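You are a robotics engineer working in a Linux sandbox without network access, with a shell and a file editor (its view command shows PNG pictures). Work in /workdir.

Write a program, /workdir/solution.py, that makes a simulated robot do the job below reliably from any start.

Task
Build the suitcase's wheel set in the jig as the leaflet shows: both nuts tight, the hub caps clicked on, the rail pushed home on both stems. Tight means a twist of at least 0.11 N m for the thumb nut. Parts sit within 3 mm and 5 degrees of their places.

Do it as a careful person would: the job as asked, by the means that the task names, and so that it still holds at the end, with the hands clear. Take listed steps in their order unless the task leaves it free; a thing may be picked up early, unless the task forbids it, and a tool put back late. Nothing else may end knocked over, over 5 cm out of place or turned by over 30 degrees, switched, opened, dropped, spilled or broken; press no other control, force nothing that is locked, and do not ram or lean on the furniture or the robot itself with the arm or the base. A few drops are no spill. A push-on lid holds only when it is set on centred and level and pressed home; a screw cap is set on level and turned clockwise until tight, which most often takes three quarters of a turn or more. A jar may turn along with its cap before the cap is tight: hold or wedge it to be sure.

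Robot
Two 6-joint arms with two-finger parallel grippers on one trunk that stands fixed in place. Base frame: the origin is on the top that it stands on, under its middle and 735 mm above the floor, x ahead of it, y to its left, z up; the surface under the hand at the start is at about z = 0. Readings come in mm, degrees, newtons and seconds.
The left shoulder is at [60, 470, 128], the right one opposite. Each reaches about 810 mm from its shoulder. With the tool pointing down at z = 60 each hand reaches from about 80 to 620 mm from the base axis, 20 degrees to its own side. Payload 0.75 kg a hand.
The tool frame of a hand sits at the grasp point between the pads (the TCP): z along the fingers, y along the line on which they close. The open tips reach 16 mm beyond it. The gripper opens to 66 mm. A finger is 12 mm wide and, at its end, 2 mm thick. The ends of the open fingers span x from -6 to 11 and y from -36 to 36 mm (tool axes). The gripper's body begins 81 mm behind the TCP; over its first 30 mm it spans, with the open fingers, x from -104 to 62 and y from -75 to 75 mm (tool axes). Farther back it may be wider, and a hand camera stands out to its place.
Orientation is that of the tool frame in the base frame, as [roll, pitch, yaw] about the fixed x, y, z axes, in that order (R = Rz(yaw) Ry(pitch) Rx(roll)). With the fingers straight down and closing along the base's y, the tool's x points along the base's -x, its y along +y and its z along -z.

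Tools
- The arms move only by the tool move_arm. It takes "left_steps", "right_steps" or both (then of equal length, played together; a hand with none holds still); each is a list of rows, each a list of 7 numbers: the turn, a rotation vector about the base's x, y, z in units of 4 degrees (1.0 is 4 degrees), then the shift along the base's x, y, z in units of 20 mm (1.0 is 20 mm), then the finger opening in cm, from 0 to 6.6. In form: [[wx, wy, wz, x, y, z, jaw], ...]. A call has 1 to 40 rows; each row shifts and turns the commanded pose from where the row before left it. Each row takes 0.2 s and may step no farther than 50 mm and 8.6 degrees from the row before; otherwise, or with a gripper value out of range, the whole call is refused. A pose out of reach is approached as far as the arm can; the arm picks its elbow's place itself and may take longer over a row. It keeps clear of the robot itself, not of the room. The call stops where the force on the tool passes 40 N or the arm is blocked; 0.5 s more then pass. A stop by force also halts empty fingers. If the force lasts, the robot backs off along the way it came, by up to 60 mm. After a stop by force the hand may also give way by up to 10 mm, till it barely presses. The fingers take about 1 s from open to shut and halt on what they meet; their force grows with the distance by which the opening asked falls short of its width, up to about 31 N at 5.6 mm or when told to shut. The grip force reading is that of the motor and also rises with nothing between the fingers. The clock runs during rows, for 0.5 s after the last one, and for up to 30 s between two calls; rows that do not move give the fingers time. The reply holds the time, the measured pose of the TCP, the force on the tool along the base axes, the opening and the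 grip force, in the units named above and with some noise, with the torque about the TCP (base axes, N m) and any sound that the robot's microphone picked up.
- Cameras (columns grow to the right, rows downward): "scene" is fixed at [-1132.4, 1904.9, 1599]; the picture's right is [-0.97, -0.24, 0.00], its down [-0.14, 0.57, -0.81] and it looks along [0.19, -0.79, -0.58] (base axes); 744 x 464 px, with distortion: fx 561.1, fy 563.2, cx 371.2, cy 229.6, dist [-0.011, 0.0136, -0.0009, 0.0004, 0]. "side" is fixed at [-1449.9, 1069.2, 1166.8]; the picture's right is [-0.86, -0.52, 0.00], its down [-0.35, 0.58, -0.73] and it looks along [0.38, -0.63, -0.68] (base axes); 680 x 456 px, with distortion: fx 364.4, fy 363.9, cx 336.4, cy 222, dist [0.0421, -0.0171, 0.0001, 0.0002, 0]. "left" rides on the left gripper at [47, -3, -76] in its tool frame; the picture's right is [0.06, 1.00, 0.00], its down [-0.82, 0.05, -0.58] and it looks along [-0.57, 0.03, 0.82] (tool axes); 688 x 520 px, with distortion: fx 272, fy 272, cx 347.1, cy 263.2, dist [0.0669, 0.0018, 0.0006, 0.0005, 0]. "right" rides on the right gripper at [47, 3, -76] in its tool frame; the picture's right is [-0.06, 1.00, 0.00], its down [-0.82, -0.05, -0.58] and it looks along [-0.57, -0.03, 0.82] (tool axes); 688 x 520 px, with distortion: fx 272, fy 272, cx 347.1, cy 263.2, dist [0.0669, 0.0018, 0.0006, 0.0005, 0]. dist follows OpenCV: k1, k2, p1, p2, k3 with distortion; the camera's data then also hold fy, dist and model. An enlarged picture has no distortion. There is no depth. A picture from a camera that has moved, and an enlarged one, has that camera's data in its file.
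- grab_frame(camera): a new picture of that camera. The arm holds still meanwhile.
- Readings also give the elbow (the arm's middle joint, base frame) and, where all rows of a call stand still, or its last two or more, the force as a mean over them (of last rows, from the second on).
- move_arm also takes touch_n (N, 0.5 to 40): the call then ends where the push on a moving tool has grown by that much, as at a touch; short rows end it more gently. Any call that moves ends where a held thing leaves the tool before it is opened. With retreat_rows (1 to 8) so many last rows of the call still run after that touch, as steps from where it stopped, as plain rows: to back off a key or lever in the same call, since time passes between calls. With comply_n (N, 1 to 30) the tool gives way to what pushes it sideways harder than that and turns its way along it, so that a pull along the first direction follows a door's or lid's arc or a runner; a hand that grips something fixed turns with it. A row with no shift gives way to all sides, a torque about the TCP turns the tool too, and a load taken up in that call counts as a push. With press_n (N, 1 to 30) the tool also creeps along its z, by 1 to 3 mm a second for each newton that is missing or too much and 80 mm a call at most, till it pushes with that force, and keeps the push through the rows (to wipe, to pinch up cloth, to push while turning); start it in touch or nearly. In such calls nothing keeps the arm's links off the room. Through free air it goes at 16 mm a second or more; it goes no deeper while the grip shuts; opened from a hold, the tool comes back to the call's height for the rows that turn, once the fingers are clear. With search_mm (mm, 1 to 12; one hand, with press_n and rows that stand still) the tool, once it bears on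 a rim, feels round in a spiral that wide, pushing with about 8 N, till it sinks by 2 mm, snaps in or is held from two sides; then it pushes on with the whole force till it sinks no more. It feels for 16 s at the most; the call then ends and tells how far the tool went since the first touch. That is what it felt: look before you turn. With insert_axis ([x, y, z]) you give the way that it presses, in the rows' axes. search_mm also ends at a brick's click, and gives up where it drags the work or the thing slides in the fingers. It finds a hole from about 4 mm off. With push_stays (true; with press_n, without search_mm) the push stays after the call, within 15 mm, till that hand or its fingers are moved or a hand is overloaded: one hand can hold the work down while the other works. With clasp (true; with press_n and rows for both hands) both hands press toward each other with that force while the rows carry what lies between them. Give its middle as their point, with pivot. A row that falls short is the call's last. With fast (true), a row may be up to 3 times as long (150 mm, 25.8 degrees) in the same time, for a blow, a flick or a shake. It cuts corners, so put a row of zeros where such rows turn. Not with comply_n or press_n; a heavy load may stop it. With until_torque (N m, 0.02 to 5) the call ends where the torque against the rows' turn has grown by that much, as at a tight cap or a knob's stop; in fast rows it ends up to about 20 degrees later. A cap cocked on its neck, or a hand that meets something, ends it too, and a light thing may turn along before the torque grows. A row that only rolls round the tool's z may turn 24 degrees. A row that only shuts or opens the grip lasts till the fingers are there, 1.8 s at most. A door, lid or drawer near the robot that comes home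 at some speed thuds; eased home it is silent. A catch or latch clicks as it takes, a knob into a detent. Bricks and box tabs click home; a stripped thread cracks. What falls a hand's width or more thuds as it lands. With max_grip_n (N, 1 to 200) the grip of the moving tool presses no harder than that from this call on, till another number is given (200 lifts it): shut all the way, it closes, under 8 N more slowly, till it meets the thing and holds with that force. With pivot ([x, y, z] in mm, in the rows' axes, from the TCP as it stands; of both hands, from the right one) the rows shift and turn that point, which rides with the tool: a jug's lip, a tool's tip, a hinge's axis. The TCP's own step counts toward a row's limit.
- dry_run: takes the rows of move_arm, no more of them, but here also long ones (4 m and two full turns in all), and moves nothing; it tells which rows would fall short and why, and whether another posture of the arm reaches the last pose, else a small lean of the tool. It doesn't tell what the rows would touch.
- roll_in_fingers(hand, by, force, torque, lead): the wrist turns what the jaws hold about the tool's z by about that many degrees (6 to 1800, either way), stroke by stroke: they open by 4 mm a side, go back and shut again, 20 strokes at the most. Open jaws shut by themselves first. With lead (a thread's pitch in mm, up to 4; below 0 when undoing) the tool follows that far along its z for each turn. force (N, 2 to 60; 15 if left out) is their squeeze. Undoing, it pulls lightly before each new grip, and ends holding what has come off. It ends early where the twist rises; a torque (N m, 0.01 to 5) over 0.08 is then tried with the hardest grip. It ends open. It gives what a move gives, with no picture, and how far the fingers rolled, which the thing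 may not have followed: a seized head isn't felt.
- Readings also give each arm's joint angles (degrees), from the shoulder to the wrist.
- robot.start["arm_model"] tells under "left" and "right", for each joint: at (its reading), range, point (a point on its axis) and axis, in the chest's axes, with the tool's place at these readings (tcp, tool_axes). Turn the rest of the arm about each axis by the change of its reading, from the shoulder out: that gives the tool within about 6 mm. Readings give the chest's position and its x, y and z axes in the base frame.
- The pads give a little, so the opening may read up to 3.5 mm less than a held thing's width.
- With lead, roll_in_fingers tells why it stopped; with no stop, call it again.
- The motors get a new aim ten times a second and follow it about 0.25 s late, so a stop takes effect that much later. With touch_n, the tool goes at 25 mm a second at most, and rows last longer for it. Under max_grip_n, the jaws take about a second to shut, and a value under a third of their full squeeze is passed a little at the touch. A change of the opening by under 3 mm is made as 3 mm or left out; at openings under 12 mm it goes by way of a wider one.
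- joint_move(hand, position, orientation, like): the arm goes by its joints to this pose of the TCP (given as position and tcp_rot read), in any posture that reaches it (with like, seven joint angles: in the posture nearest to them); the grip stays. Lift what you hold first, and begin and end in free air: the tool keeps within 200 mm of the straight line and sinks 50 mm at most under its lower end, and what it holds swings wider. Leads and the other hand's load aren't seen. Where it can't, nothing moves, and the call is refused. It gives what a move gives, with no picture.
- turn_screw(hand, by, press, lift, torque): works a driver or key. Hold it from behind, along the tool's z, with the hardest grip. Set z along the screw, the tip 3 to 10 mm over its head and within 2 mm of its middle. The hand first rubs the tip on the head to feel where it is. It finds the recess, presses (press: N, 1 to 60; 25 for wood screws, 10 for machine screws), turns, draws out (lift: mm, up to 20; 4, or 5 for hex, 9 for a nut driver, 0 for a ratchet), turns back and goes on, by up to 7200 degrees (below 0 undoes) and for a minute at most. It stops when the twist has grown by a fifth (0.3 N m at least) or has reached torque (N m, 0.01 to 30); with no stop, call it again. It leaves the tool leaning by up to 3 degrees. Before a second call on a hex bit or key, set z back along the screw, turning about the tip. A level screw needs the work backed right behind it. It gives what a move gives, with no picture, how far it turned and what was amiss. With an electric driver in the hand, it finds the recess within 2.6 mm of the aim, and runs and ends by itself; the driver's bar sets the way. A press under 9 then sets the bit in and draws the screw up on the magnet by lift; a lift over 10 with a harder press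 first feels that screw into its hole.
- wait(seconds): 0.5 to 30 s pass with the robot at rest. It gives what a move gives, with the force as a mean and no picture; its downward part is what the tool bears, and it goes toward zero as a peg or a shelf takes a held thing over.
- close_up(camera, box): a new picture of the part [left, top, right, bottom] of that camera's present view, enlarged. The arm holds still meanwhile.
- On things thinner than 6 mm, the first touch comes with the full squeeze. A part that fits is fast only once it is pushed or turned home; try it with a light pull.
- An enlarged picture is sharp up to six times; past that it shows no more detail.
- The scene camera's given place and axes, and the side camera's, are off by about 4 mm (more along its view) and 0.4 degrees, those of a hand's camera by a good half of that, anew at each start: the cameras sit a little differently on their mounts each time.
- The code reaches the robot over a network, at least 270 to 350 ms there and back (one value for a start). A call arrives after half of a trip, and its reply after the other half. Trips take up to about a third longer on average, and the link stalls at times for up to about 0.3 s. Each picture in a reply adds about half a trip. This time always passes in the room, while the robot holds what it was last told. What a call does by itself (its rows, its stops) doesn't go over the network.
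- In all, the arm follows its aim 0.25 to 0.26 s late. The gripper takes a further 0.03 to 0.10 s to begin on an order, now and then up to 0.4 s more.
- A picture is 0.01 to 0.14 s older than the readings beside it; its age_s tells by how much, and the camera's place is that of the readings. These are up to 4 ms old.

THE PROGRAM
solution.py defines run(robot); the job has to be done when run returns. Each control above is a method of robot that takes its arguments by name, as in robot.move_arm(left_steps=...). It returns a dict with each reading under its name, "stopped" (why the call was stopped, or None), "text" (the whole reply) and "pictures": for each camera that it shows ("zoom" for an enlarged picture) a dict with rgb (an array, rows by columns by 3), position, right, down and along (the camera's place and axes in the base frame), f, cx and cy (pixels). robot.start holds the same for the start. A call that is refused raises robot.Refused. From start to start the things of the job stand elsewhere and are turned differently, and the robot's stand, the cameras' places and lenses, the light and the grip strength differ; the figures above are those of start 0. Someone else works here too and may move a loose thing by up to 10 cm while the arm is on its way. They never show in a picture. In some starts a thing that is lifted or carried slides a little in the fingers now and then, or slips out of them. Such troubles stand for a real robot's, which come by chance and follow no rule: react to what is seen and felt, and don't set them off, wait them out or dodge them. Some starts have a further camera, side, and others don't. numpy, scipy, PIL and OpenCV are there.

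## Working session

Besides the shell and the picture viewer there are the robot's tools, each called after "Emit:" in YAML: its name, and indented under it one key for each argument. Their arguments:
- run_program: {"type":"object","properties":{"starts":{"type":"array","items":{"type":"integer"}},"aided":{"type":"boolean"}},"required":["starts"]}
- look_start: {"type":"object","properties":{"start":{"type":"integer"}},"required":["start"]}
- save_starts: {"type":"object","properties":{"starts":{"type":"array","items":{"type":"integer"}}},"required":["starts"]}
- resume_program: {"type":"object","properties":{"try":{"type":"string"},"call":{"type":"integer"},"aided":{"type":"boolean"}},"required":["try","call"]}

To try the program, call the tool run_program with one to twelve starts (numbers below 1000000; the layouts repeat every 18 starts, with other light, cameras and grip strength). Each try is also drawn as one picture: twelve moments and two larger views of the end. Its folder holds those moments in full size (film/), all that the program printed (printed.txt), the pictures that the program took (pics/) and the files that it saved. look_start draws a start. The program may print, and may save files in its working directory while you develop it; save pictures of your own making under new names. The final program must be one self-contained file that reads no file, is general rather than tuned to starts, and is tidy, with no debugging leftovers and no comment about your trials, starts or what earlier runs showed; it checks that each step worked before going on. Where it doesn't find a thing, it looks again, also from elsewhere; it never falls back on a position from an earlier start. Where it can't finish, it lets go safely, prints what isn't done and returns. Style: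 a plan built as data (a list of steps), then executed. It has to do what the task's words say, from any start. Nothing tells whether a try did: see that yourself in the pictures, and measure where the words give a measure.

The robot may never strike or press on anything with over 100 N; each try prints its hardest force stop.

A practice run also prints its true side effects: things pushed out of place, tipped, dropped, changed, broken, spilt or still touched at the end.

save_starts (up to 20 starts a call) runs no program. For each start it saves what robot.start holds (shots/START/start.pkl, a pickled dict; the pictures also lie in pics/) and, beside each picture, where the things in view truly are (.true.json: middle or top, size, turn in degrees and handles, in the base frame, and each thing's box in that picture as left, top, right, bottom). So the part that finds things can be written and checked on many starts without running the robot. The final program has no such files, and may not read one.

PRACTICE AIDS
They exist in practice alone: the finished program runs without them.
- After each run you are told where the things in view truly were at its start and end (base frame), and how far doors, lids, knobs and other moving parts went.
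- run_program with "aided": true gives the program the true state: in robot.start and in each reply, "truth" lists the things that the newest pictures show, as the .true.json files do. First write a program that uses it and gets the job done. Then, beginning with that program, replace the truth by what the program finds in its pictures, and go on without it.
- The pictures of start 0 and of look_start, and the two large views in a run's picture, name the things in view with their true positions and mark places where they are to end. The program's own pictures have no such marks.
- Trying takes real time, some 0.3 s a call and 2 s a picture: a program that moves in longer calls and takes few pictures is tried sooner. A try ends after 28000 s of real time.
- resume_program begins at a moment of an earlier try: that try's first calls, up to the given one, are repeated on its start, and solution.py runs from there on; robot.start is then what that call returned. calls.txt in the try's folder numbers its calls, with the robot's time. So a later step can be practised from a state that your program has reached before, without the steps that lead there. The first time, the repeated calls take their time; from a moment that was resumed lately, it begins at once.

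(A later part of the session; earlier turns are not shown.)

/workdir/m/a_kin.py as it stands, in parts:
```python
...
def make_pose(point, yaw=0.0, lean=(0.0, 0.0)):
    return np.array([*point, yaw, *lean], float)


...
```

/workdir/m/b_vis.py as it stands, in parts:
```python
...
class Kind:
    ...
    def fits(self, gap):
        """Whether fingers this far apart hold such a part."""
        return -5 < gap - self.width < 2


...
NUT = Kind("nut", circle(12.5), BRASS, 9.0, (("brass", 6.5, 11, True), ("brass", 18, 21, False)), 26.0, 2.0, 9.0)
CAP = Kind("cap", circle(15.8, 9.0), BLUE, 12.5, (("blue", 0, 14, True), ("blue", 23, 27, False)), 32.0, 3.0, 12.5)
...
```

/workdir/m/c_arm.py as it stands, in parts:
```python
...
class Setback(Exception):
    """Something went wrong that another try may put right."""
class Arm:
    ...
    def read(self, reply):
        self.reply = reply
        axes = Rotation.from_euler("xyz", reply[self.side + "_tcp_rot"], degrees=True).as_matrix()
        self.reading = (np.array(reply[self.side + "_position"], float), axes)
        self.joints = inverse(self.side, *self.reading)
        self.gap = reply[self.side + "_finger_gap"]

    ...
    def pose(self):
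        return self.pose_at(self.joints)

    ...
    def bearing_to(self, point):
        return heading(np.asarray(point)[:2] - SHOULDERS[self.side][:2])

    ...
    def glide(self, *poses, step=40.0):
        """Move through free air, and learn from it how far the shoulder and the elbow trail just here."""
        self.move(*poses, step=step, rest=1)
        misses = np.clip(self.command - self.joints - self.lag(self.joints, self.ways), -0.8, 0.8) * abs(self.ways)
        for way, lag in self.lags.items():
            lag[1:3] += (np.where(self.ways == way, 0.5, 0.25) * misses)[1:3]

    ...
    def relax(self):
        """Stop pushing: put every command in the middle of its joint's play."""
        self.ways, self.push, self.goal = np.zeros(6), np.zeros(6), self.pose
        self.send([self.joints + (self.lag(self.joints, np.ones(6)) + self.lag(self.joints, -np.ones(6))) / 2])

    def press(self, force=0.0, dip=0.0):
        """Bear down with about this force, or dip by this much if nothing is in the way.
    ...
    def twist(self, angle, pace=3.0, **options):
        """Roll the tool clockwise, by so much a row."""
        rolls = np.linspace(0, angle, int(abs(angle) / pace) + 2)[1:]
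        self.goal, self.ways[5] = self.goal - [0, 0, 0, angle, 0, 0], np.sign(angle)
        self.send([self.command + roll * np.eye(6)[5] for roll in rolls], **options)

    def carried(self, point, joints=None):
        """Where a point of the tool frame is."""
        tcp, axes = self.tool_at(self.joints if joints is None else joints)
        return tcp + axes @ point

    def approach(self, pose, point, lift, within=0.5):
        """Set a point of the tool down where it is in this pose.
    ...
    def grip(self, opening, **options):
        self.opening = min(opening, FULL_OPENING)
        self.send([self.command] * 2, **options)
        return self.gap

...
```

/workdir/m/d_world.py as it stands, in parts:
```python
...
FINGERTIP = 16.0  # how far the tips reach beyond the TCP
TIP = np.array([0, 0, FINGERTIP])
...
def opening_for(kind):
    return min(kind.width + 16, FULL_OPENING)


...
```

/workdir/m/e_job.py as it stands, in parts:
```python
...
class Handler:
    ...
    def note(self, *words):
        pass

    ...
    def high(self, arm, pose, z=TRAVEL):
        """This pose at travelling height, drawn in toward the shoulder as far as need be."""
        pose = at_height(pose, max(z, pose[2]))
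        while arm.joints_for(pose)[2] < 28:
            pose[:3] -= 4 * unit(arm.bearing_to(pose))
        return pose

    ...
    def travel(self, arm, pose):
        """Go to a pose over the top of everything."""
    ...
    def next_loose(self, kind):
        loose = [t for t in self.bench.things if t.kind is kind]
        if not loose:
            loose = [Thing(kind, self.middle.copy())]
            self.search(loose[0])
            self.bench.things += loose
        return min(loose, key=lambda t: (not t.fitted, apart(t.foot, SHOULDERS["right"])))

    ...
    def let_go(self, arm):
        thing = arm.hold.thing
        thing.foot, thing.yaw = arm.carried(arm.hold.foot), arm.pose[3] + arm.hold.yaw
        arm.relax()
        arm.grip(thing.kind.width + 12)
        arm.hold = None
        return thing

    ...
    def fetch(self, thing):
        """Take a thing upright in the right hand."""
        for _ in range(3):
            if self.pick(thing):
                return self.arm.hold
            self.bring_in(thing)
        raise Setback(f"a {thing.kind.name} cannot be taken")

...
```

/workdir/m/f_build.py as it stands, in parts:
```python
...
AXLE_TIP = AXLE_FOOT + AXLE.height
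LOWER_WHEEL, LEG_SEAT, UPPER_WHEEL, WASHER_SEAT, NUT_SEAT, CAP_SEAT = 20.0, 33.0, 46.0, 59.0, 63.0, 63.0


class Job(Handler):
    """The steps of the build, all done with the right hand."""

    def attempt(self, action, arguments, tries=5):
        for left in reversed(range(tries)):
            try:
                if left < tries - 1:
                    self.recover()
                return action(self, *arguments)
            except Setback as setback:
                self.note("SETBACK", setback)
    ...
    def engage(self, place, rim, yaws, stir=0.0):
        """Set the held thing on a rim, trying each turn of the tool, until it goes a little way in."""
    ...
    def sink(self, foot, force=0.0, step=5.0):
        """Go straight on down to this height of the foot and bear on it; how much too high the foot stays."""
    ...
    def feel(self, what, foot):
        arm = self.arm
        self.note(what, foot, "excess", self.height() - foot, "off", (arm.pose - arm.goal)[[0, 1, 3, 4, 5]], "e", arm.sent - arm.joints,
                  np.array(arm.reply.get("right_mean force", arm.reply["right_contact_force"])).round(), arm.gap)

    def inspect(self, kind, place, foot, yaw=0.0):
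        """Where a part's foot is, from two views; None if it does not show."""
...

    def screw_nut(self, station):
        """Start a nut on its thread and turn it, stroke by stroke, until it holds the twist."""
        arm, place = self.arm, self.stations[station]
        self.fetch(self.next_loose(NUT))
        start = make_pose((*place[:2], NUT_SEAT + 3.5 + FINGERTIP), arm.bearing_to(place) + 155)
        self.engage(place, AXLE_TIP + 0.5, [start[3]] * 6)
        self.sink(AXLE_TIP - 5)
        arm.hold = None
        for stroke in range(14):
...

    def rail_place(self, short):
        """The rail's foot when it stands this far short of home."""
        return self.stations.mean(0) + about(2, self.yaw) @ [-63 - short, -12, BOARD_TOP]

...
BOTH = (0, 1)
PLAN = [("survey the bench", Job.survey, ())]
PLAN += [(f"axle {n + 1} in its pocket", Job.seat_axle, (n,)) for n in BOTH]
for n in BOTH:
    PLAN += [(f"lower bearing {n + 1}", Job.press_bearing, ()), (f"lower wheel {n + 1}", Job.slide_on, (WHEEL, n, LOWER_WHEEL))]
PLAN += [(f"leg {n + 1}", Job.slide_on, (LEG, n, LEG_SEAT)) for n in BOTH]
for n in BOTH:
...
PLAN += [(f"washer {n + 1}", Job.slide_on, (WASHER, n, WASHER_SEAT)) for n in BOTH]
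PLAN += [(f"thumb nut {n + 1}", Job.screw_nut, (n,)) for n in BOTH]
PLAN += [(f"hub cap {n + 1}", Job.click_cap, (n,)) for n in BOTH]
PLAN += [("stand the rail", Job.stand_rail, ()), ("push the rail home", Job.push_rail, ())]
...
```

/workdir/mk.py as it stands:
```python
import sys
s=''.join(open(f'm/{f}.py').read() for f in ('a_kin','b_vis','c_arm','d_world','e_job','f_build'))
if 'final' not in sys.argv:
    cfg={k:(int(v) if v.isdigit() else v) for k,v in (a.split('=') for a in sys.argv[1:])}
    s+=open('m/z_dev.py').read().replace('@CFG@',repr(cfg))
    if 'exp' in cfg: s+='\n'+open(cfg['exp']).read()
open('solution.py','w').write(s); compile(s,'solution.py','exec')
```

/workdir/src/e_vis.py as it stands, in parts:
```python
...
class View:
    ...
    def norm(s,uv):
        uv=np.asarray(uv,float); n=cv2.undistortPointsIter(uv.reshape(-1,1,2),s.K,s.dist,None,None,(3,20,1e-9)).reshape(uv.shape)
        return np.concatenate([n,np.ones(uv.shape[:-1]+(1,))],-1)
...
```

```bash
cd /workdir; cut -c1-220 runs/029_start0/log.txt | sed -n '1,70p'
```

```text
== 15 thumb nut 1 (call 731, t 0, cpu 1)
731 grasp nut right 0.00 [28.71 0. 0. ]
735 sight nut [ 293.17 -342.4 0. ] 0.18 -0.10 1.00
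738 at grasp [-0.51 0.04 -0.46 -0.02 0.14 -0.14]
739 gap 24.30 [-0.82 -0.06 -0.84 -0.02 0.09 -0.06]
    truth nut[302,-342,5]z[0.0,9.0]t0
740 measure nut z 0.00 ([0.31 0.45 0. ] -0.00 -0.19 0.88 27.19)
    truth bearing[375,-244,53]z[46.0,59.0]t0 wheel[375,-244,26]z[20.0,32.0]t0 wheel[375,-244,52]z[46.0,58.0]t0 leg[342,-251,40]z[33.0,46.0]t0 washer[375,-244,61]z[59.0,63.0]t0 nut[376,-243,99]z[95.0,104.0]t0
743 measure nut z 94.82 ([0.23 0.2 0. ] 0.00 -0.24 0.79 28.67)
748 engaged [-0.14 0.52 0.05]
749 dipped [-0.32 -0.24 -2.79]
750 sunk 69.00 excess 2.20 off [ 0.12 -0.69 0.08 -0.25 0.35] e [-0.06 -0.31 0.6 0.12 -1.16 0.11] [-2. -2. 12.] 24.30
752 stroke 0 [ 1.2 -0.75 2.11 -309.46 0.14 -0.06] 24.70 0.53 [-0.25 0.08 0.05] 16.20
761 stroke 1 [ -1.06 -0.07 -1.16 -310.07 0.04 0.07] 23.90 0.02 [-0.1 0.1 0.01] 13.60
766 stroke 2 [ 0.15 0.17 0.28 -309.48 0.01 -0.24] 24.30 0.24 [-0.18 0.1 0.03] 15.20
777 stroke 3 [ -0.7 -0.67 -1.07 -308.94 -0.5 0.42] 24.70 0.73 [ 0.17 -0.15 0.05] 14.00
782 stroke 4 [ -0.2 -0.08 0.31 -309.24 -0.34 0.32] 24.70 0.66 [ 0.02 -0.09 0.04] 15.80
790 stroke 5 [ -1.7 -0.8 -1.35 -309.84 -0.12 0.53] 24.30 0.12 [0.05 0.07 0.02] 14.90
795 stroke 6 [ -0.49 -0.42 -0.11 -30.36 0.07 0.29] 24.70 0.57 [ 0.18 -0.2 0.07] 15.10
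796 stroke 6 [ -0.49 -0.3 -0.2 -61.65 0.14 0.33] 24.30 0.34 [ 0.22 -0.2 0.01] 14.80
797 stroke 6 [ -0.49 -0.42 -0.12 -92.7 0.09 0.24] 24.30 0.21 [ 0.21 -0.22 -0.01] 14.80
798 stroke 6 [ -0.8 -0.75 0.11 -123.34 -0.2 0.32] 24.30 0.39 [ 0.15 -0.27 -0.01] 15.10
799 stroke 6 [ -0.69 -0.38 0.18 -154.75 -0.23 0.2 ] 24.30 -0.15 [ 0.01 0.12 -0.01] 14.20
800 stroke 6 [ -0.79 -0.25 0.28 -185.4 -0.08 0.22] 24.30 0.31 [ 0.1 -0.23 0.09] 13.40
801 stroke 6 [ -0.89 -0.02 0.3 -216.45 0.06 0.32] 24.30 0.40 [ 0.22 -0.24 0.08] 14.10
802 stroke 6 [ -0.68 0.16 0.39 -247.15 0.08 0.25] 24.30 0.66 [ 0.16 -0.24 0.07] 13.50
803 stroke 6 [ -0.48 0.27 0.48 -278.2 0.15 0.23] 24.30 0.67 [ 0.03 -0.08 0.01] 14.00
804 stroke 6 [ -0.5 -0.11 0.51 -308.84 0.06 0.35] 24.30 1.08 [ 0.17 -0.17 0.13] 13.50
815 stroke 7 [ -0.08 -0.45 -0.86 -29.66 0.13 0.07] 24.30 1.25 [ 0.1 -0.24 0.29] 14.20
816 stroke 7 [ 3.16 -4.44 -0.84 -61.86 -0.07 -0.22] 22.40 0.49 [-0.04 -0.15 -0.01] 14.30
  #817 move_arm: stopped in row 4 (right hand): the held thing left the tool; the commanded pose is now the measured one
817 setback the right arm stopped short: stopped in row 4 (right hand): the held thing left the tool; the commanded pose is now the measured one
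  #818 move_arm: stopped in row 1 (right hand): the held thing left the tool; the commanded pose is now the measured one
FAILED ^
  File "solution.py", line 508, in relax
    self.send([self.joints + (self.lag(self.joints, np.ones(6)) + self.lag(self.joints, -np.ones(6))) / 2])
    ~~~~~~~~~^^^^^^^^^^^^^^^^^^^^^^^^^^^^^^^^^^^^^^^^^^^^^^^^^^^^^^^^^^^^^^^^^^^^^^^^^^^^^^^^^^^^^^^^^^^^^^
  File "solution.py", line 1464, in send
    before = s.joints.copy(); _send(s, commands, **o)
                              ~~~~~^^^^^^^^^^^^^^^^^^
  File "solution.py", line 449, in send
    raise Setback(f"the {self.side} arm stopped short: {self.reply['stopped'] or 'out of reach'}")
<run_path>.Setback: the right arm stopped short: stopped in row 1 (right hand): the held thing left the tool; the commanded pose is now the measured one
```

View /workdir/runs/029_start0/film.png

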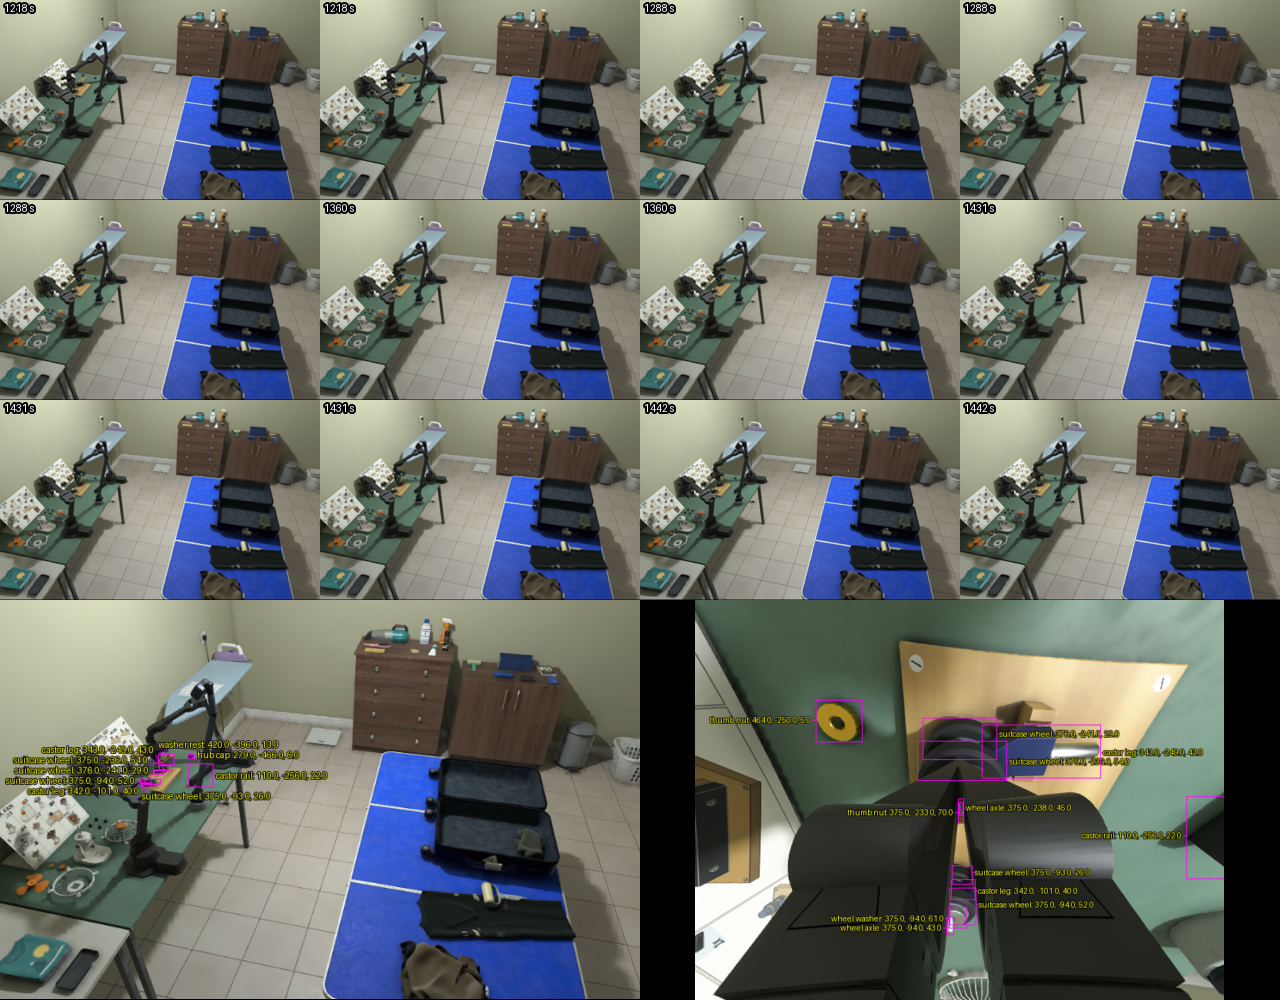

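```bash
cd /workdir; python - <<'E'
import re
s=open('m/f_build.py').read()
a=s.index('    def screw_nut('); b=s.index('    def rail_place(')
s=s[:a]+'''    def start_nut(self, station):
        """Set a nut on its thread and give it the first turn."""
        arm, place = self.arm, self.stations[station]
        self.fetch(self.next_loose(NUT))
        self.engage(place, AXLE_TIP + 0.5, [arm.bearing_to(place) + STROKE / 2] * 6)
        self.sink(AXLE_TIP - 4)
        arm.twist(STROKE, 8.4)
        self.feel("started", AXLE_TIP - 4)
        self.let_go(arm)

    def tighten_nut(self, station):
        """Turn a nut, stroke by stroke, until it holds the twist."""
        arm, place = self.arm, self.stations[station]
        start = make_pose((*place[:2], NUT_SEAT + 4.3 + FINGERTIP), arm.bearing_to(place) + STROKE / 2)
        arm.opening = opening_for(NUT)
        if np.linalg.norm(arm.pose[:3] - start[:3]) > 10:
            self.travel(arm, start + [0, 0, 20, 0, 0, 0])
        for stroke in range(14):
            arm.twist(arm.pose[3] - start[3], 8.4)
            if np.linalg.norm(arm.carried(TIP) - start[:3] + TIP) > 1.8:
                arm.approach(start, TIP, 2, 0.8)
            arm.grip(0, max_grip_n=20)
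            tight = False
            if NUT.fits(arm.gap):
                arm.twist(STROKE, 8.4, until_torque=0.1)
                self.note("stroke", stroke, arm.pose - start, arm.gap, arm.reply["right_wrist_torque"][2])
                tight = arm.reply["stopped"] and self.holds_twist(0.19 + 0.2 * station)
            arm.relax()
            arm.grip(opening_for(NUT), max_grip_n=200)
            if tight:
                self.inspect(NUT, place, NUT_SEAT)
                return
        raise Setback("the nut does not get tight")

    def holds_twist(self, enough):
        """Creep on clockwise; whether the twist rises so high."""
        arm, twists = self.arm, []
        while arm.joints[5] < STROKE / 2 + 6 and len(twists) < 16:
            arm.twist(3, 1.5)
            twists.append(arm.reply["right_wrist_torque"][2])
            self.note("creep", twists[-1], (arm.sent - arm.joints)[5], arm.pose, arm.gap)
            if len(twists) >= 3 and not 0.08 < np.mean(twists[-3:]) < enough:
                return np.mean(twists[-3:]) >= enough
        return len(twists) == 16

    def click_cap(self, station):
        arm = self.arm
        self.fetch(self.next_loose(CAP))
        self.engage(self.stations[station], NUT_SEAT + NUT.height, [self.yaw] * 3)
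        self.sink(CAP_SEAT + 1, 5)
        self.let_go(arm)
        self.inspect(CAP, self.stations[station], CAP_SEAT)
        arm.opening, pose = 12.0, make_pose(self.stations[station] + [0, 0, CAP_SEAT + CAP.height + FINGERTIP], arm.pose[3])
        arm.glide(pose + [0, 0, 15, 0, 0, 0], step=15)
        arm.approach(pose + [0, 0, 2, 0, 0, 0], TIP, 5)
        for force in (0, 4, 8, 12, 16, 20, 24):
            arm.press(force, dip=2)
            self.note("cap pressed", force, arm.pose - pose, np.array(arm.reply["right_contact_force"]))
        arm.relax()
        self.inspect(CAP, self.stations[station], CAP_SEAT)

'''+s[b:]
s=s.replace('''PLAN += [(f"thumb nut {n + 1}", Job.screw_nut, (n,)) for n in BOTH]
''','''for n in BOTH:
    PLAN += [(f"start thumb nut {n + 1}", Job.start_nut, (n,)), (f"tighten thumb nut {n + 1}", Job.tighten_nut, (n,))]
''')
s=s.replace('''

class Job(Handler)''','''STROKE = 310.0  # how far the wrist turns a nut at a time


class Job(Handler)''',1).replace("63.0, 63.0\n\nSTROKE","63.0, 63.0\nSTROKE")
open('m/f_build.py','w').write(s)
E
sed -n 1,10p m/f_build.py; echo 'Job.attempt = lambda s, a, g: a(s, *g)' > x/once.py; python mk.py resume=runs/026_start0/state15.pkl.gz exp=x/once.py
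```

```text
# ---------------------------------------------------------------- building

AXLE_FOOT = 12.0  # heights of each part's foot in the finished set
AXLE_TIP = AXLE_FOOT + AXLE.height
LOWER_WHEEL, LEG_SEAT, UPPER_WHEEL, WASHER_SEAT, NUT_SEAT, CAP_SEAT = 20.0, 33.0, 46.0, 59.0, 63.0, 63.0
STROKE = 310.0  # how far the wrist turns a nut at a time


class Job(Handler):
    """The steps of the build, all done with the right hand."""
```

Emit:
resume_program:
  try: "026_start0"
  call: 731
  aided: true

```text
start 0: the program ran to its end; ended at 1986 s after 336 calls; force stops 0; side effects: none; picture: runs/030_start0/film.png
truly, at the start (base frame, mm): wheel axle middle [218.0, -242.0, 31.0], turned -92.0 degrees; wheel bearing middle [515.0, 189.0, 7.0], turned -99.0 degrees; suitcase wheel middle [609.0, 58.0, 6.0], turned 13.0 degrees; wheel bearing middle [273.0, 148.0, 7.0], turned -6.0 degrees; suitcase wheel middle [147.0, -38.0, 6.0], turned -86.0 degrees; castor leg middle [363.0, 32.0, 7.0], turned -95.0 degrees; wheel washer middle [428.0, -366.0, 20.0], turned -103.0 degrees; wheel axle middle [541.0, -476.0, 31.0], turned 143.0 degrees; wheel bearing middle [455.0, -194.0, 7.0], turned 115.0 degrees; suitcase wheel middle [227.0, 38.0, 6.0], turned 140.0 degrees; suitcase wheel middle [467.0, -89.0, 6.0], turned -60.0 degrees; castor leg middle [127.0, 65.0, 7.0], turned 6.0 degrees; wheel washer middle [414.0, -426.0, 20.0], turned -103.0 degrees; castor rail middle [110.0, -256.0, 22.0], turned 77.0 degrees; thumb nut middle [302.0, -342.0, 5.0], turned 116.0 degrees; hub cap middle [467.0, -493.0, 6.0], turned 48.0 degrees
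truly, at the end (base frame, mm): suitcase wheel middle [376.0, -94.0, 52.0], turned -83.0 degrees; suitcase wheel middle [376.0, -244.0, 26.0], turned -174.0 degrees; castor leg middle [343.0, -100.0, 40.0], turned -91.0 degrees; wheel washer middle [375.0, -94.0, 61.0], turned 17.0 degrees; suitcase wheel middle [376.0, -94.0, 26.0], turned 60.0 degrees; suitcase wheel middle [376.0, -244.0, 52.0], turned -91.0 degrees; castor leg middle [343.0, -250.0, 40.0], turned -91.0 degrees; wheel washer middle [375.0, -244.0, 61.0], turned 170.0 degrees; castor rail middle [313.0, -180.0, 40.0], turned 90.0 degrees; hub cap middle [375.0, -94.0, 71.0], turned 106.0 degrees; hub cap middle [375.0, -244.0, 71.0], turned -2.0 degrees; wheel set leaflet middle [619.0, -203.0, 133.0], turned -90.0 degrees; fan stand middle [330.0, 495.0, 91.0], turned -90.0 degrees; domed guard middle [290.0, 300.0, 24.0], turned -94.0 degrees; washer rest middle [420.0, -396.0, 13.0], turned -103.0 degrees; rotor nut middle [417.0, 380.0, 9.0], turned -90.0 degrees
DONE
```

```bash
cd /workdir; cut -c1-200 runs/030_start0/log.txt | grep -v "^    truth.*bearing" | awk '/creep/{printf "%s/%s ", $3,$4; next}{print}' | cut -c1-260
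```

```text
== 15 start thumb nut 1 (call 731, t 0, cpu 1)
731 grasp nut right 0.00 [28.71 0. 0. ]
735 sight nut [ 293.26 -342.22 0. ] 0.03 -0.10 1.00
740 at grasp [-0.19 0.88 0.02 -0.21 0.4 -0.23]
741 gap 24.30 [-0.39 0.79 -0.16 -0.21 0.36 -0.14]
    truth nut[301,-342,5]z[0.0,9.0]t0
742 measure nut z 0.00 ([0.53 0.06 0. ] -0.00 -0.19 0.88 24.65)
745 measure nut z 96.37 ([ 0.3 -0.07 0. ] -0.00 -0.24 0.83 28.11)
749 engaged [-0.53 -0.9 -0.82]
750 dipped [-0.42 -0.93 -2.86]
751 sunk 70.00 excess 1.00 off [ 0.49 -0.15 -0.32 0.12 0.11] e [-0.04 -0.21 0.39 0.03 -0.47 -0.11] [ 2. 2. 12.] 24.30
752 started 70.00 excess -0.00 off [ 0.2 -0.51 0.23 0.27 0.14] e [ 0.05 -0.18 0.13 -0.12 -0.18 0.6 ] [-0. 1. 4.] 24.30
== 16 tighten thumb nut 1 (call 755, t 1265, cpu 1)
762 stroke 0 [ -0.36 -0.33 -2.1 -309.58 -0.17 -0.14] 23.90 0.06
767 stroke 1 [ -0.25 -0.27 -0.83 -309.09 -0.25 -0.32] 24.30 0.07
772 stroke 2 [ -0.55 0. 0.06 -308.99 -0.3 -0.4 ] 24.70 0.04
777 stroke 3 [ -0.56 -0.2 0.96 -309.28 -0.31 -0.4 ] 24.70 0.05
784 stroke 4 [ 0.71 -0.56 -2.04 -309.26 -0.07 0.17] 23.90 0.05
  #789 move_arm: stopped in row 37 (right hand): the torque grew by the amount asked; the commanded pose is now the measured one
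789 stroke 5 [ 0.61 -0.68 -0.94 -308.95 -0.19 0.14] 23.90 0.04
0.13/0.60 0.13/0.93   #802 move_arm: stopped in row 3 (right hand): the torque grew by the amount asked; the commanded pose is now the measured one
802 stroke 6 [ -0.37 -0.16 1.89 -15.52 -0.81 -0.35] 23.90 -0.02
0.11/0.87 0.16/1.22 0.23/1.10 0.20/1.18     truth wheel[376,-244,26]z[20.0,32.0]t0 wheel[375,-244,52]z[46.0,58.0]t0 leg[342,-250,40]z[33.0,46.0]t0 washer[375,-244,61]z[59.0,63.0]t0 nut[375,-244,68]z[64.0,73.0]t0
811 measure nut z 63.00 ([-0.53 -0.73 0. ] -0.00 0.14 0.50 24.70)
813 measure nut z 63.00 ([-0.29 -0.71 0. ] 0.00 -0.18 0.73 33.03)
813 inspect nut [-0.24 -0.77 0.57]
== 17 start thumb nut 2 (call 814, t 1462, cpu 1)
814 grasp nut right 0.00 [28.89 0. 0. ]
818 sight nut [ 456. -251.25 0. ] 0.23 -0.09 0.98
822 at grasp [-0.43 0.39 0.53 -0.19 0.47 -0.07]
823 gap 23.90 [-1.34 -0.28 -0.92 -0.18 0.34 0.2 ]
    truth nut[464,-250,5]z[0.0,9.0]t0
824 measure nut z 0.00 ([0.09 0.7 0. ] -0.00 -0.19 0.88 27.09)
828 measure nut z 93.51 ([-0.18 0.04 0. ] 0.00 -0.17 0.83 31.25)
830 engaged [-0.82 0.53 -0.44]
831 dipped [-0.69 -0.57 -3.79]
832 sunk 70.00 excess 0.32 off [-1.02 -0.16 0.05 -0.1 -0.05] e [ 0.15 -0.33 0.15 0.21 -0.27 0.01] [1. 0. 8.] 23.90
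833 started 70.00 excess -0.86 off [-1.33 -0.74 0.33 -0.16 0.05] e [ 0.18 -0.34 -0.07 0.17 -0.15 0.33] [ 0. -1. 3.] 23.90
== 18 tighten thumb nut 2 (call 836, t 1509, cpu 2)
841 stroke 0 [ -0.55 -1.14 -3.91 -309.58 -0.17 0.15] 23.90 0.04
848 stroke 1 [ 0.85 0.11 -0.02 -309.15 -0.16 0.06] 24.30 0.05
853 stroke 2 [ -0.15 -0.39 -0.41 -309.85 -0.31 0.08] 24.70 0.07
858 stroke 3 [ -0.46 -0.76 -0.69 -309.55 -0.26 0.18] 24.30 0.02
863 stroke 4 [ -0.95 -0.77 -0.29 -309.95 -0.29 0.17] 23.90 0.00
868 stroke 5 [ -0.96 -1.04 -0.08 -309.45 -0.13 0.25] 23.90 0.15
  #873 move_arm: stopped in row 3 (right hand): the torque grew by the amount asked; the commanded pose is now the measured one
873 stroke 6 [ -1.47 -1.11 -0.16 -15.09 -0.01 0.39] 24.30 -0.01
0.07/0.90 0.21/0.99 0.18/1.30 0.20/0.76 0.25/0.96 0.27/1.14 0.23/1.16 0.23/0.99 0.17/0.98 0.20/0.73 0.16/0.86 0.11/0.57 0.10/0.35 0.11/0.10 0.12/0.41 0.17/0.52     truth wheel[375,-94,52]z[46.0,58.0]t0 leg[342,-100,40]z[33.0,46.0]t0 washer[375,-94,61]z[59.0,63
894 measure nut z 63.00 ([-0.8 -0.62 0. ] 0.00 -0.18 0.85 40.82)
    truth wheel[375,-94,52]z[46.0,58.0]t0 leg[342,-100,40]z[33.0,46.0]t0 washer[375,-94,61]z[59.0,63.0]t0 wheel[375,-94,26]z[20.0,32.0]t0 nut[375,-94,68]z[64.0,73.0]t0
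896 measure nut z 63.00 ([-0.59 -0.79 0. ] -0.00 -0.19 0.69 24.56)
896 inspect nut [-0.54 -0.84 0.68]
== 19 hub cap 1 (call 897, t 1710, cpu 2)
  #898 dry_run: every row is in reach
898 grasp cap right 0.00 [1.27 0. 0. ]
902 sight cap [ 269.88 -465.83 0. ] 0.49 -0.21 0.85
912 at grasp [ 0.39 -0.54 0.32 -0.01 -0.36 -0.86]
913 gap 30.80 [ 0.09 -0.53 -0.07 0.09 -0.35 -0.77]
    truth cap[279,-466,6]z[0.0,13.0]t0
914 measure cap z 0.00 ([-0.31 0.57 0. ] 0.00 0.39 0.58 6.16)
    truth wheel[376,-244,26]z[20.0,32.0]t0 wheel[375,-244,52]z[46.0,58.0]t0 leg[342,-250,40]z[33.0,46.0]t0 washer[375,-244,61]z[59.0,63.0]t0 nut[375,-244,68]z[64.0,73.0]t0 cap[375,-245,101]z[94.0,107.
918 measure cap z 93.87 ([ 0.09 -0.23 0. ] 0.00 0.45 0.50 13.55)
920 engaged [-0.61 1.15 -0.04]
921 dipped [-0.55 0.63 -1.22]
    truth wheel[376,-244,26]z[20.0,32.0]t0 wheel[375,-244,52]z[46.0,58.0]t0 leg[342,-250,40]z[33.0,46.0]t0 washer[375,-244,61]z[59.0,63.0]t0 nut[375,-244,68]z[64.0,73.0]t0 cap[376,-244,99]z[93.0,106.0
925 measure cap z 92.48 ([0.17 0.14 0. ] 0.00 0.43 0.52 13.66)
927 engaged [-0.73 -0.66 -2.29]
928 dipped [-1.01 -0.32 -6.13]
930 sunk 64.00 excess 0.96 off [-0.01 0.96 0.04 0.2 0.07] e [ 0.06 0.45 0.22 0.08 -0.38 0.26] [-2. -2. 14.] 30.80
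    truth wheel[376,-244,26]z[20.0,32.0]t0 wheel[375,-244,52]z[46.0,58.0]t0 leg[342,-251,40]z[33.0,46.0]t0 washer[375,-244,61]z[59.0,63.0]t0 cap[375,-244,73]z[66.0,79.0]t0
935 measure cap z 63.00 ([ 2.15 -0.03 0. ] -0.00 0.05 0.58 14.46)
    truth wheel[376,-244,26]z[20.0,32.0]t0 wheel[375,-244,52]z[46.0,58.0]t0 cap[375,-244,73]z[66.0,79.0]t0
937 measure cap z 63.00 ([0.72 0.08 0. ] -0.00 0.06 0.83 14.70)
937 inspect cap [0.36 0.17 3.2 ]
941 cap pressed 0 [ 0.77 0.07 3.44 0.22 0.24 -0.58] [-5.6 -4.8 9.4]
942 cap pressed 4 [ 0.87 0.05 3.24 0.22 0.14 -0.58] [-3.6 -3.3 13.9]
943 cap pressed 8 [ 0.87 0.17 3.16 0.22 0.14 -0.48] [-3.4 -2.2 17.6]
  #944 move_arm: heard: snap
944 cap pressed 12 [ 0.76 -0.02 2.21 0.21 -0.05 -0.27] [-7. -6. 20.5]
945 cap pressed 16 [ 0.76 -0.04 2.21 0.21 -0.16 -0.27] [-7.3 -4.4 23.7]
946 cap pressed 20 [ 0.85 0.01 2.02 0.22 0.06 -0.17] [-4. -2.5 33. ]
947 cap pressed 24 [ 0.85 0.03 1.95 0.22 0.07 -0.07] [-2.9 -1.2 39.2]
    truth wheel[376,-244,26]z[20.0,32.0]t0 wheel[375,-244,52]z[46.0,58.0]t0 leg[343,-251,40]z[33.0,46.0]t0 washer[375,-244,61]z[59.0,63.0]t0 cap[375,-244,71]z[65.0,78.0]t0
951 measure cap z 63.00 ([ 0.63 -0.16 0. ] 0.00 0.54 0.54 14.76)
    truth wheel[376,-244,26]z[20.0,32.0]t0 wheel[375,-244,52]z[46.0,58.0]t0 cap[375,-244,71]z[65.0,78.0]t0
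953 measure cap z 63.00 ([ 0.54 -0.17 0. ] -0.00 -0.10 0.85 15.65)
953 inspect cap [ 0.51 -0.16 0.22]
== 20 hub cap 2 (call 954, t 1798, cpu 3)
954 grasp cap right 0.30 [-53.52 0. 0. ]
958 sight cap [ 457.95 -494.33 0. ] 0.40 -0.00 0.85
968 at grasp [ 1.3 -0.12 0.82 0.16 -0.37 -0.85]
969 gap 30.40 [ 0.39 -0.13 -0.54 0.25 -0.46 -0.55]
    truth cap[468,-493,6]z[0.0,13.0]t0
970 measure cap z 0.00 ([ 0.72 -0.55 0. ] 0.00 -0.13 0.62 4.99)
    truth wheel[375,-94,52]z[46.0,58.0]t0 leg[342,-100,40]z[33.0,46.0]t0 washer[375,-94,61]z[59.0,63.0]t0 wheel[375,-94,26]z[20.0,32.0]t0 cap[374,-94,100]z[93.0,106.0]t1 nut[375,-94,68]z[64.0,73.0]t0
974 measure cap z 92.38 ([-1.03 0.14 0. ] 0.00 0.36 0.48 12.02)
976 engaged [ 0.13 0.32 -0.92]
977 dipped [-0.29 -0.03 -4.94]
979 sunk 64.00 excess 1.09 off [ 0.57 0.82 -0.06 0.25 -0.06] e [-0.07 0.53 0.15 0.05 -0.22 0.07] [ 1. 1. 16.] 30.40
    truth wheel[376,-94,52]z[46.0,58.0]t0 leg[343,-100,40]z[33.0,46.0]t0 washer[375,-93,61]z[59.0,63.0]t0 wheel[376,-94,26]z[20.0,32.0]t0 cap[375,-94,73]z[66.0,79.0]t0
984 measure cap z 63.00 ([ 0.92 -0.34 0. ] 0.00 0.57 0.29 14.18)
991 cap pressed 0 [ 0.12 -0.91 3.35 0.02 0.27 -0.03] [-7.1 -8.8 2.5]
992 cap pressed 4 [ 0.42 -0.61 3.15 -0.08 0.26 -0.04] [-2.5 -3.1 12.6]
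993 cap pressed 8 [ 0.62 -0.51 3.04 -0.08 0.36 -0.04] [-3.2 -4.8 16.1]
994 cap pressed 12 [ 0.63 -0.02 2.94 -0.08 0.36 -0.04] [-7.1 -8.5 18. ]
  #995 move_arm: heard: snap
995 cap pressed 16 [ 0.41 -0.51 2.01 -0.09 -0.03 0.17] [ -9.4 -11.1 20. ]
996 cap pressed 20 [ 0.41 -0.4 1.8 -0.09 0.07 0.17] [ 0.5 0.6 36.9]
997 cap pressed 24 [ 0.41 -0.4 1.8 -0.09 0.07 0.17] [-3.6 -4. 38.1]
    truth wheel[376,-94,52]z[46.0,58.0]t0 leg[343,-101,40]z[33.0,46.0]t0 washer[375,-93,61]z[59.0,63.0]t0 wheel[376,-93,26]z[20.0,32.0]t0 cap[375,-94,71]z[65.0,78.0]t0
1001 measure cap z 63.00 ([ 0.14 -0.47 0. ] 0.00 0.53 0.50 15.84)
    truth wheel[376,-94,52]z[46.0,58.0]t0 wheel[376,-93,26]z[20.0,32.0]t0 cap[375,-94,71]z[65.0,78.0]t0
1003 measure cap z 63.00 ([ 0.26 -0.38 0. ] -0.00 -0.13 0.85 15.16)
1003 inspect cap [ 0.29 -0.44 -0.27]
== 21 stand the rail (call 1004, t 1875, cpu 3)
  #1005 dry_run: every row is in reach
1005 grasp rail right 0.00 [76. 0. 0.]
1009 sight rail [ 102.86 -253.91 0. ] 11.80 0.00 1.00
1009 rail ([ 102.8 -255.4 43. ] 76.84 -0.32 0.85 9.36)
1009 rail ([ 102.8 -255.4 43. ] 76.83 -0.31 0.85 9.40)
1017 at grasp [ 0.88 0. -0.53 0.12 -0.09 -0.21]
1018 gap 21.30 [ 0.77 -0.29 -1.02 0.13 -0.19 -0.19]
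1037 rail ([ 272.22 -179.87 61. ] 89.37 -0.40 0.91 14.26)
1037 rail ([ 272.22 -179.87 61. ] 89.37 -0.40 0.93 14.25)
1037 rail off [0.64 0.1 0. ]
== 22 push the rail home (call 1038, t 1932, cpu 3)
1049 at grasp [-0.22 -1.13 -0.09 0.82 0.02 -0.52]
1050 gap 21.30 [-0.33 -1.22 -1.56 0.83 -0.18 -0.42]
1051 push 29 [-29.55 -0.68 0.41] [89.81 -0.27 -0.31] e [-0.25 -0.02 -1.03 0.51 0.38 -0.34] q [ 54.64 8.98 113.83 -2.96 54.2 -33.36] [-5.6 -6. -2.1] [ 0.15 -0.12 0. ]
1052 push 24 [-25.22 -0.64 0.79] [89.82 -0.24 -0.3 ] e [-0.35 0.1 -1.13 0.47 0.35 -0.36] q [ 54.07 9.35 113.21 -2.91 54.42 -33.96] [-4.8 -6. -1.9] [ 0.12 -0.16 -0.01]
1053 push 20 [-20.48 -0.69 0.06] [89.82 -0.21 -0.28] e [-0.22 -0.04 -1.09 0.43 0.53 -0.2 ] q [ 53.45 9.87 112.63 -2.87 54.46 -34.61] [-4.5 -6.1 -2. ] [ 0.14 -0.11 0.02]
1054 push 15 [-14.37 -0.63 0.23] [89.83 -0.16 -0.26] e [-0.08 -0.13 -0.94 0.37 0.43 -0.01] q [ 52.67 10.45 111.75 -2.81 54.73 -35.44] [-5.8 -5.1 -1.9] [ 0.12 -0.13 0.01]
1055 push 10 [-9.74 -0.87 0.41] [89.84 -0.13 -0.25] e [-0.08 -0.05 -1.03 0.32 0.45 0.01] q [ 52.06 10.85 111.12 -2.76 54.93 -36.08] [-4.7 -5.2 -1. ] [ 0.09 -0.15 0. ]
1056 push 5 [-5.21 -1.42 0.78] [89.84 -0.09 -0.23] e [-0.06 0.1 -1.19 0.27 0.46 0.06] q [ 51.45 11.2 110.53 -2.71 55.15 -36.73] [-5. -5.2 -1.1] [ 0.01 -0.07 0.02]
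1057 push 0 [-1.05 -0.89 0.36] [89.85 -0.07 -0.22] e [-0.2 0.08 -1.26 0.23 0.56 -0.05] q [ 50.99 11.73 109.85 -2.68 55.29 -37.21] [-5.4 -6.3 -1.6] [ 0.12 -0.13 -0.01]
1058 push -5 [ 1.22 -1.51 0.39] [90.09 -0.29 0.42] e [-0.24 0.04 -1.22 -0.17 -0.04 0.36] q [ 50.45 12.27 109.03 -2.27 56.13 -38.2 ] [-9.9 -7.6 1.3] [ 0.24 -0.13 0.08]
1059 push -10 [ 1.61 -1.9 0.81] [90.13 -0.55 0.94] e [-0.58 0.24 -1.45 -0.43 -0.56 0.17] q [ 50.23 12.59 108.48 -2.01 56.91 -38.59] [-16.5 -10.6 2.6] [ 0.18 -0.14 0.11]
1060 push -15 [ 1.87 -2.02 0.78] [89.97 -0.91 1.67] e [-0.9 0.25 -1.49 -0.79 -1.28 -0.14] q [ 49.99 13.11 107.73 -1.65 57.89 -38.85] [-23.1 -15.6 6.1] [ 0.1 -0.21 0.03]
1061 push -20 [ 1.81 -2.14 0.62] [90.1 -0.95 2.29] e [-1.18 0.48 -1.91 -1.27 -1.56 -0.06] q [ 49.72 13.41 107.33 -1.17 58.43 -39.48] [-28.2 -16.9 8.9] [ 0.07 -0.24 -0.03]
1067 rail ([ 305.87 -181.53 61. ] 89.49 -0.39 0.75 14.31)
1067 rail ([ 305.87 -181.53 61. ] 89.49 -0.39 0.74 14.31)
1067 rail off [ 1.29 -1.32 0. ]
DONE
```

View /workdir/runs/030_start0/film.png

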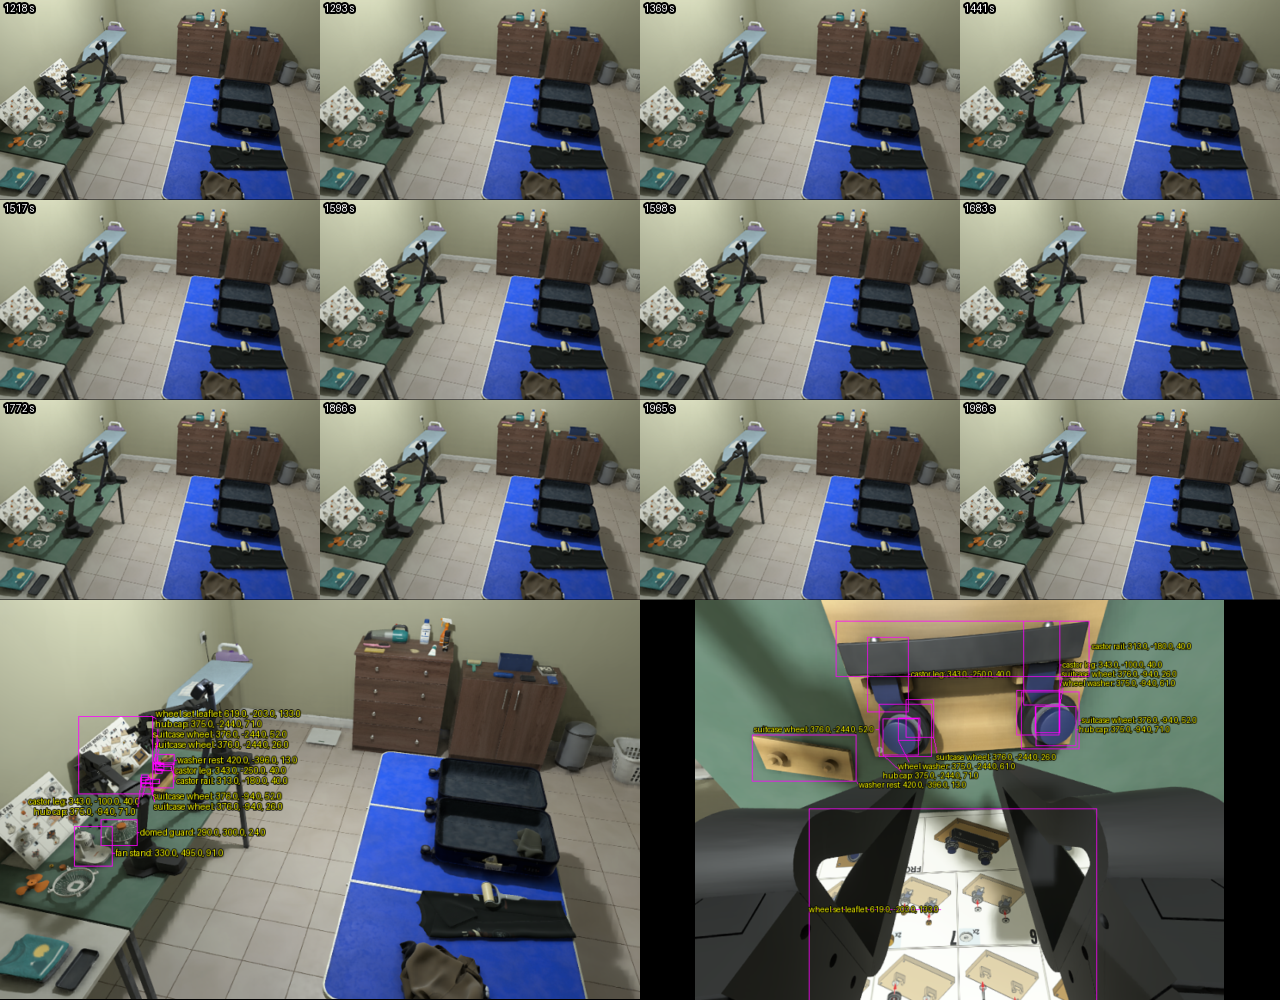

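```bash
cd /workdir; ls runs/030_start0/pics | tail -8; python - <<'E'
import cv2,glob
f=sorted(glob.glob('runs/030_start0/pics/*right.png'))[-1]; print(f)
im=cv2.imread(f); cv2.imwrite('v/a.png',cv2.resize(im[0:230,150:560],None,fx=3.2,fy=3.2,interpolation=cv2.INTER_CUBIC))
E
ls v | head -80; ls runs/030_start0
```

```text
971_right.json
971_right.png
983_zoom.json
983_zoom.png
987_zoom.json
987_zoom.png
994_zoom.json
994_zoom.png
runs/030_start0/pics/971_right.png
a.png
b.png
c.png
finger.png
calls.txt
film
film.png
log.txt
moves.txt
pics
printed.txt
solution.py
state15.pkl.gz
state16.pkl.gz
state17.pkl.gz
state18.pkl.gz
state19.pkl.gz
state20.pkl.gz
state21.pkl.gz
state22.pkl.gz
```

View /workdir/v/a.png

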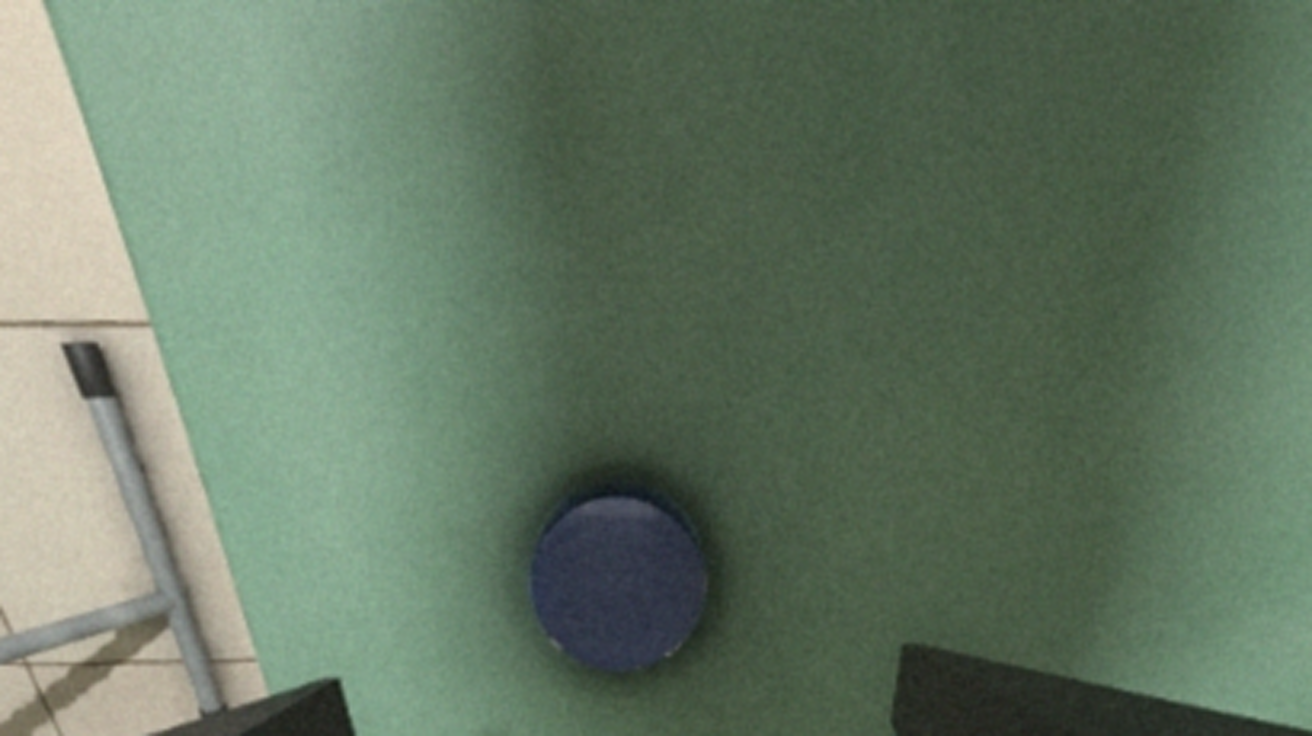

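```bash
cd /workdir; rm v/a.png; python - <<'E'
import cv2,glob,os
f=sorted(glob.glob('runs/030_start0/pics/*right.png'),key=lambda p:int(os.path.basename(p).split('_')[0]))[-1]; print(f)
im=cv2.imread(f); cv2.imwrite('v/a.png',cv2.resize(im[0:230,130:560],None,fx=3.2,fy=3.2,interpolation=cv2.INTER_CUBIC))
E
ls pics src x | head -80
```

```text
runs/030_start0/pics/1139_right.png
pics:

src:
e_kin.py
e_vis.py
x1.py
x2.py
x3.py

x:
e1.py
e2.py
e3.py
e30.py
once.py
s1.py
s2.py
```

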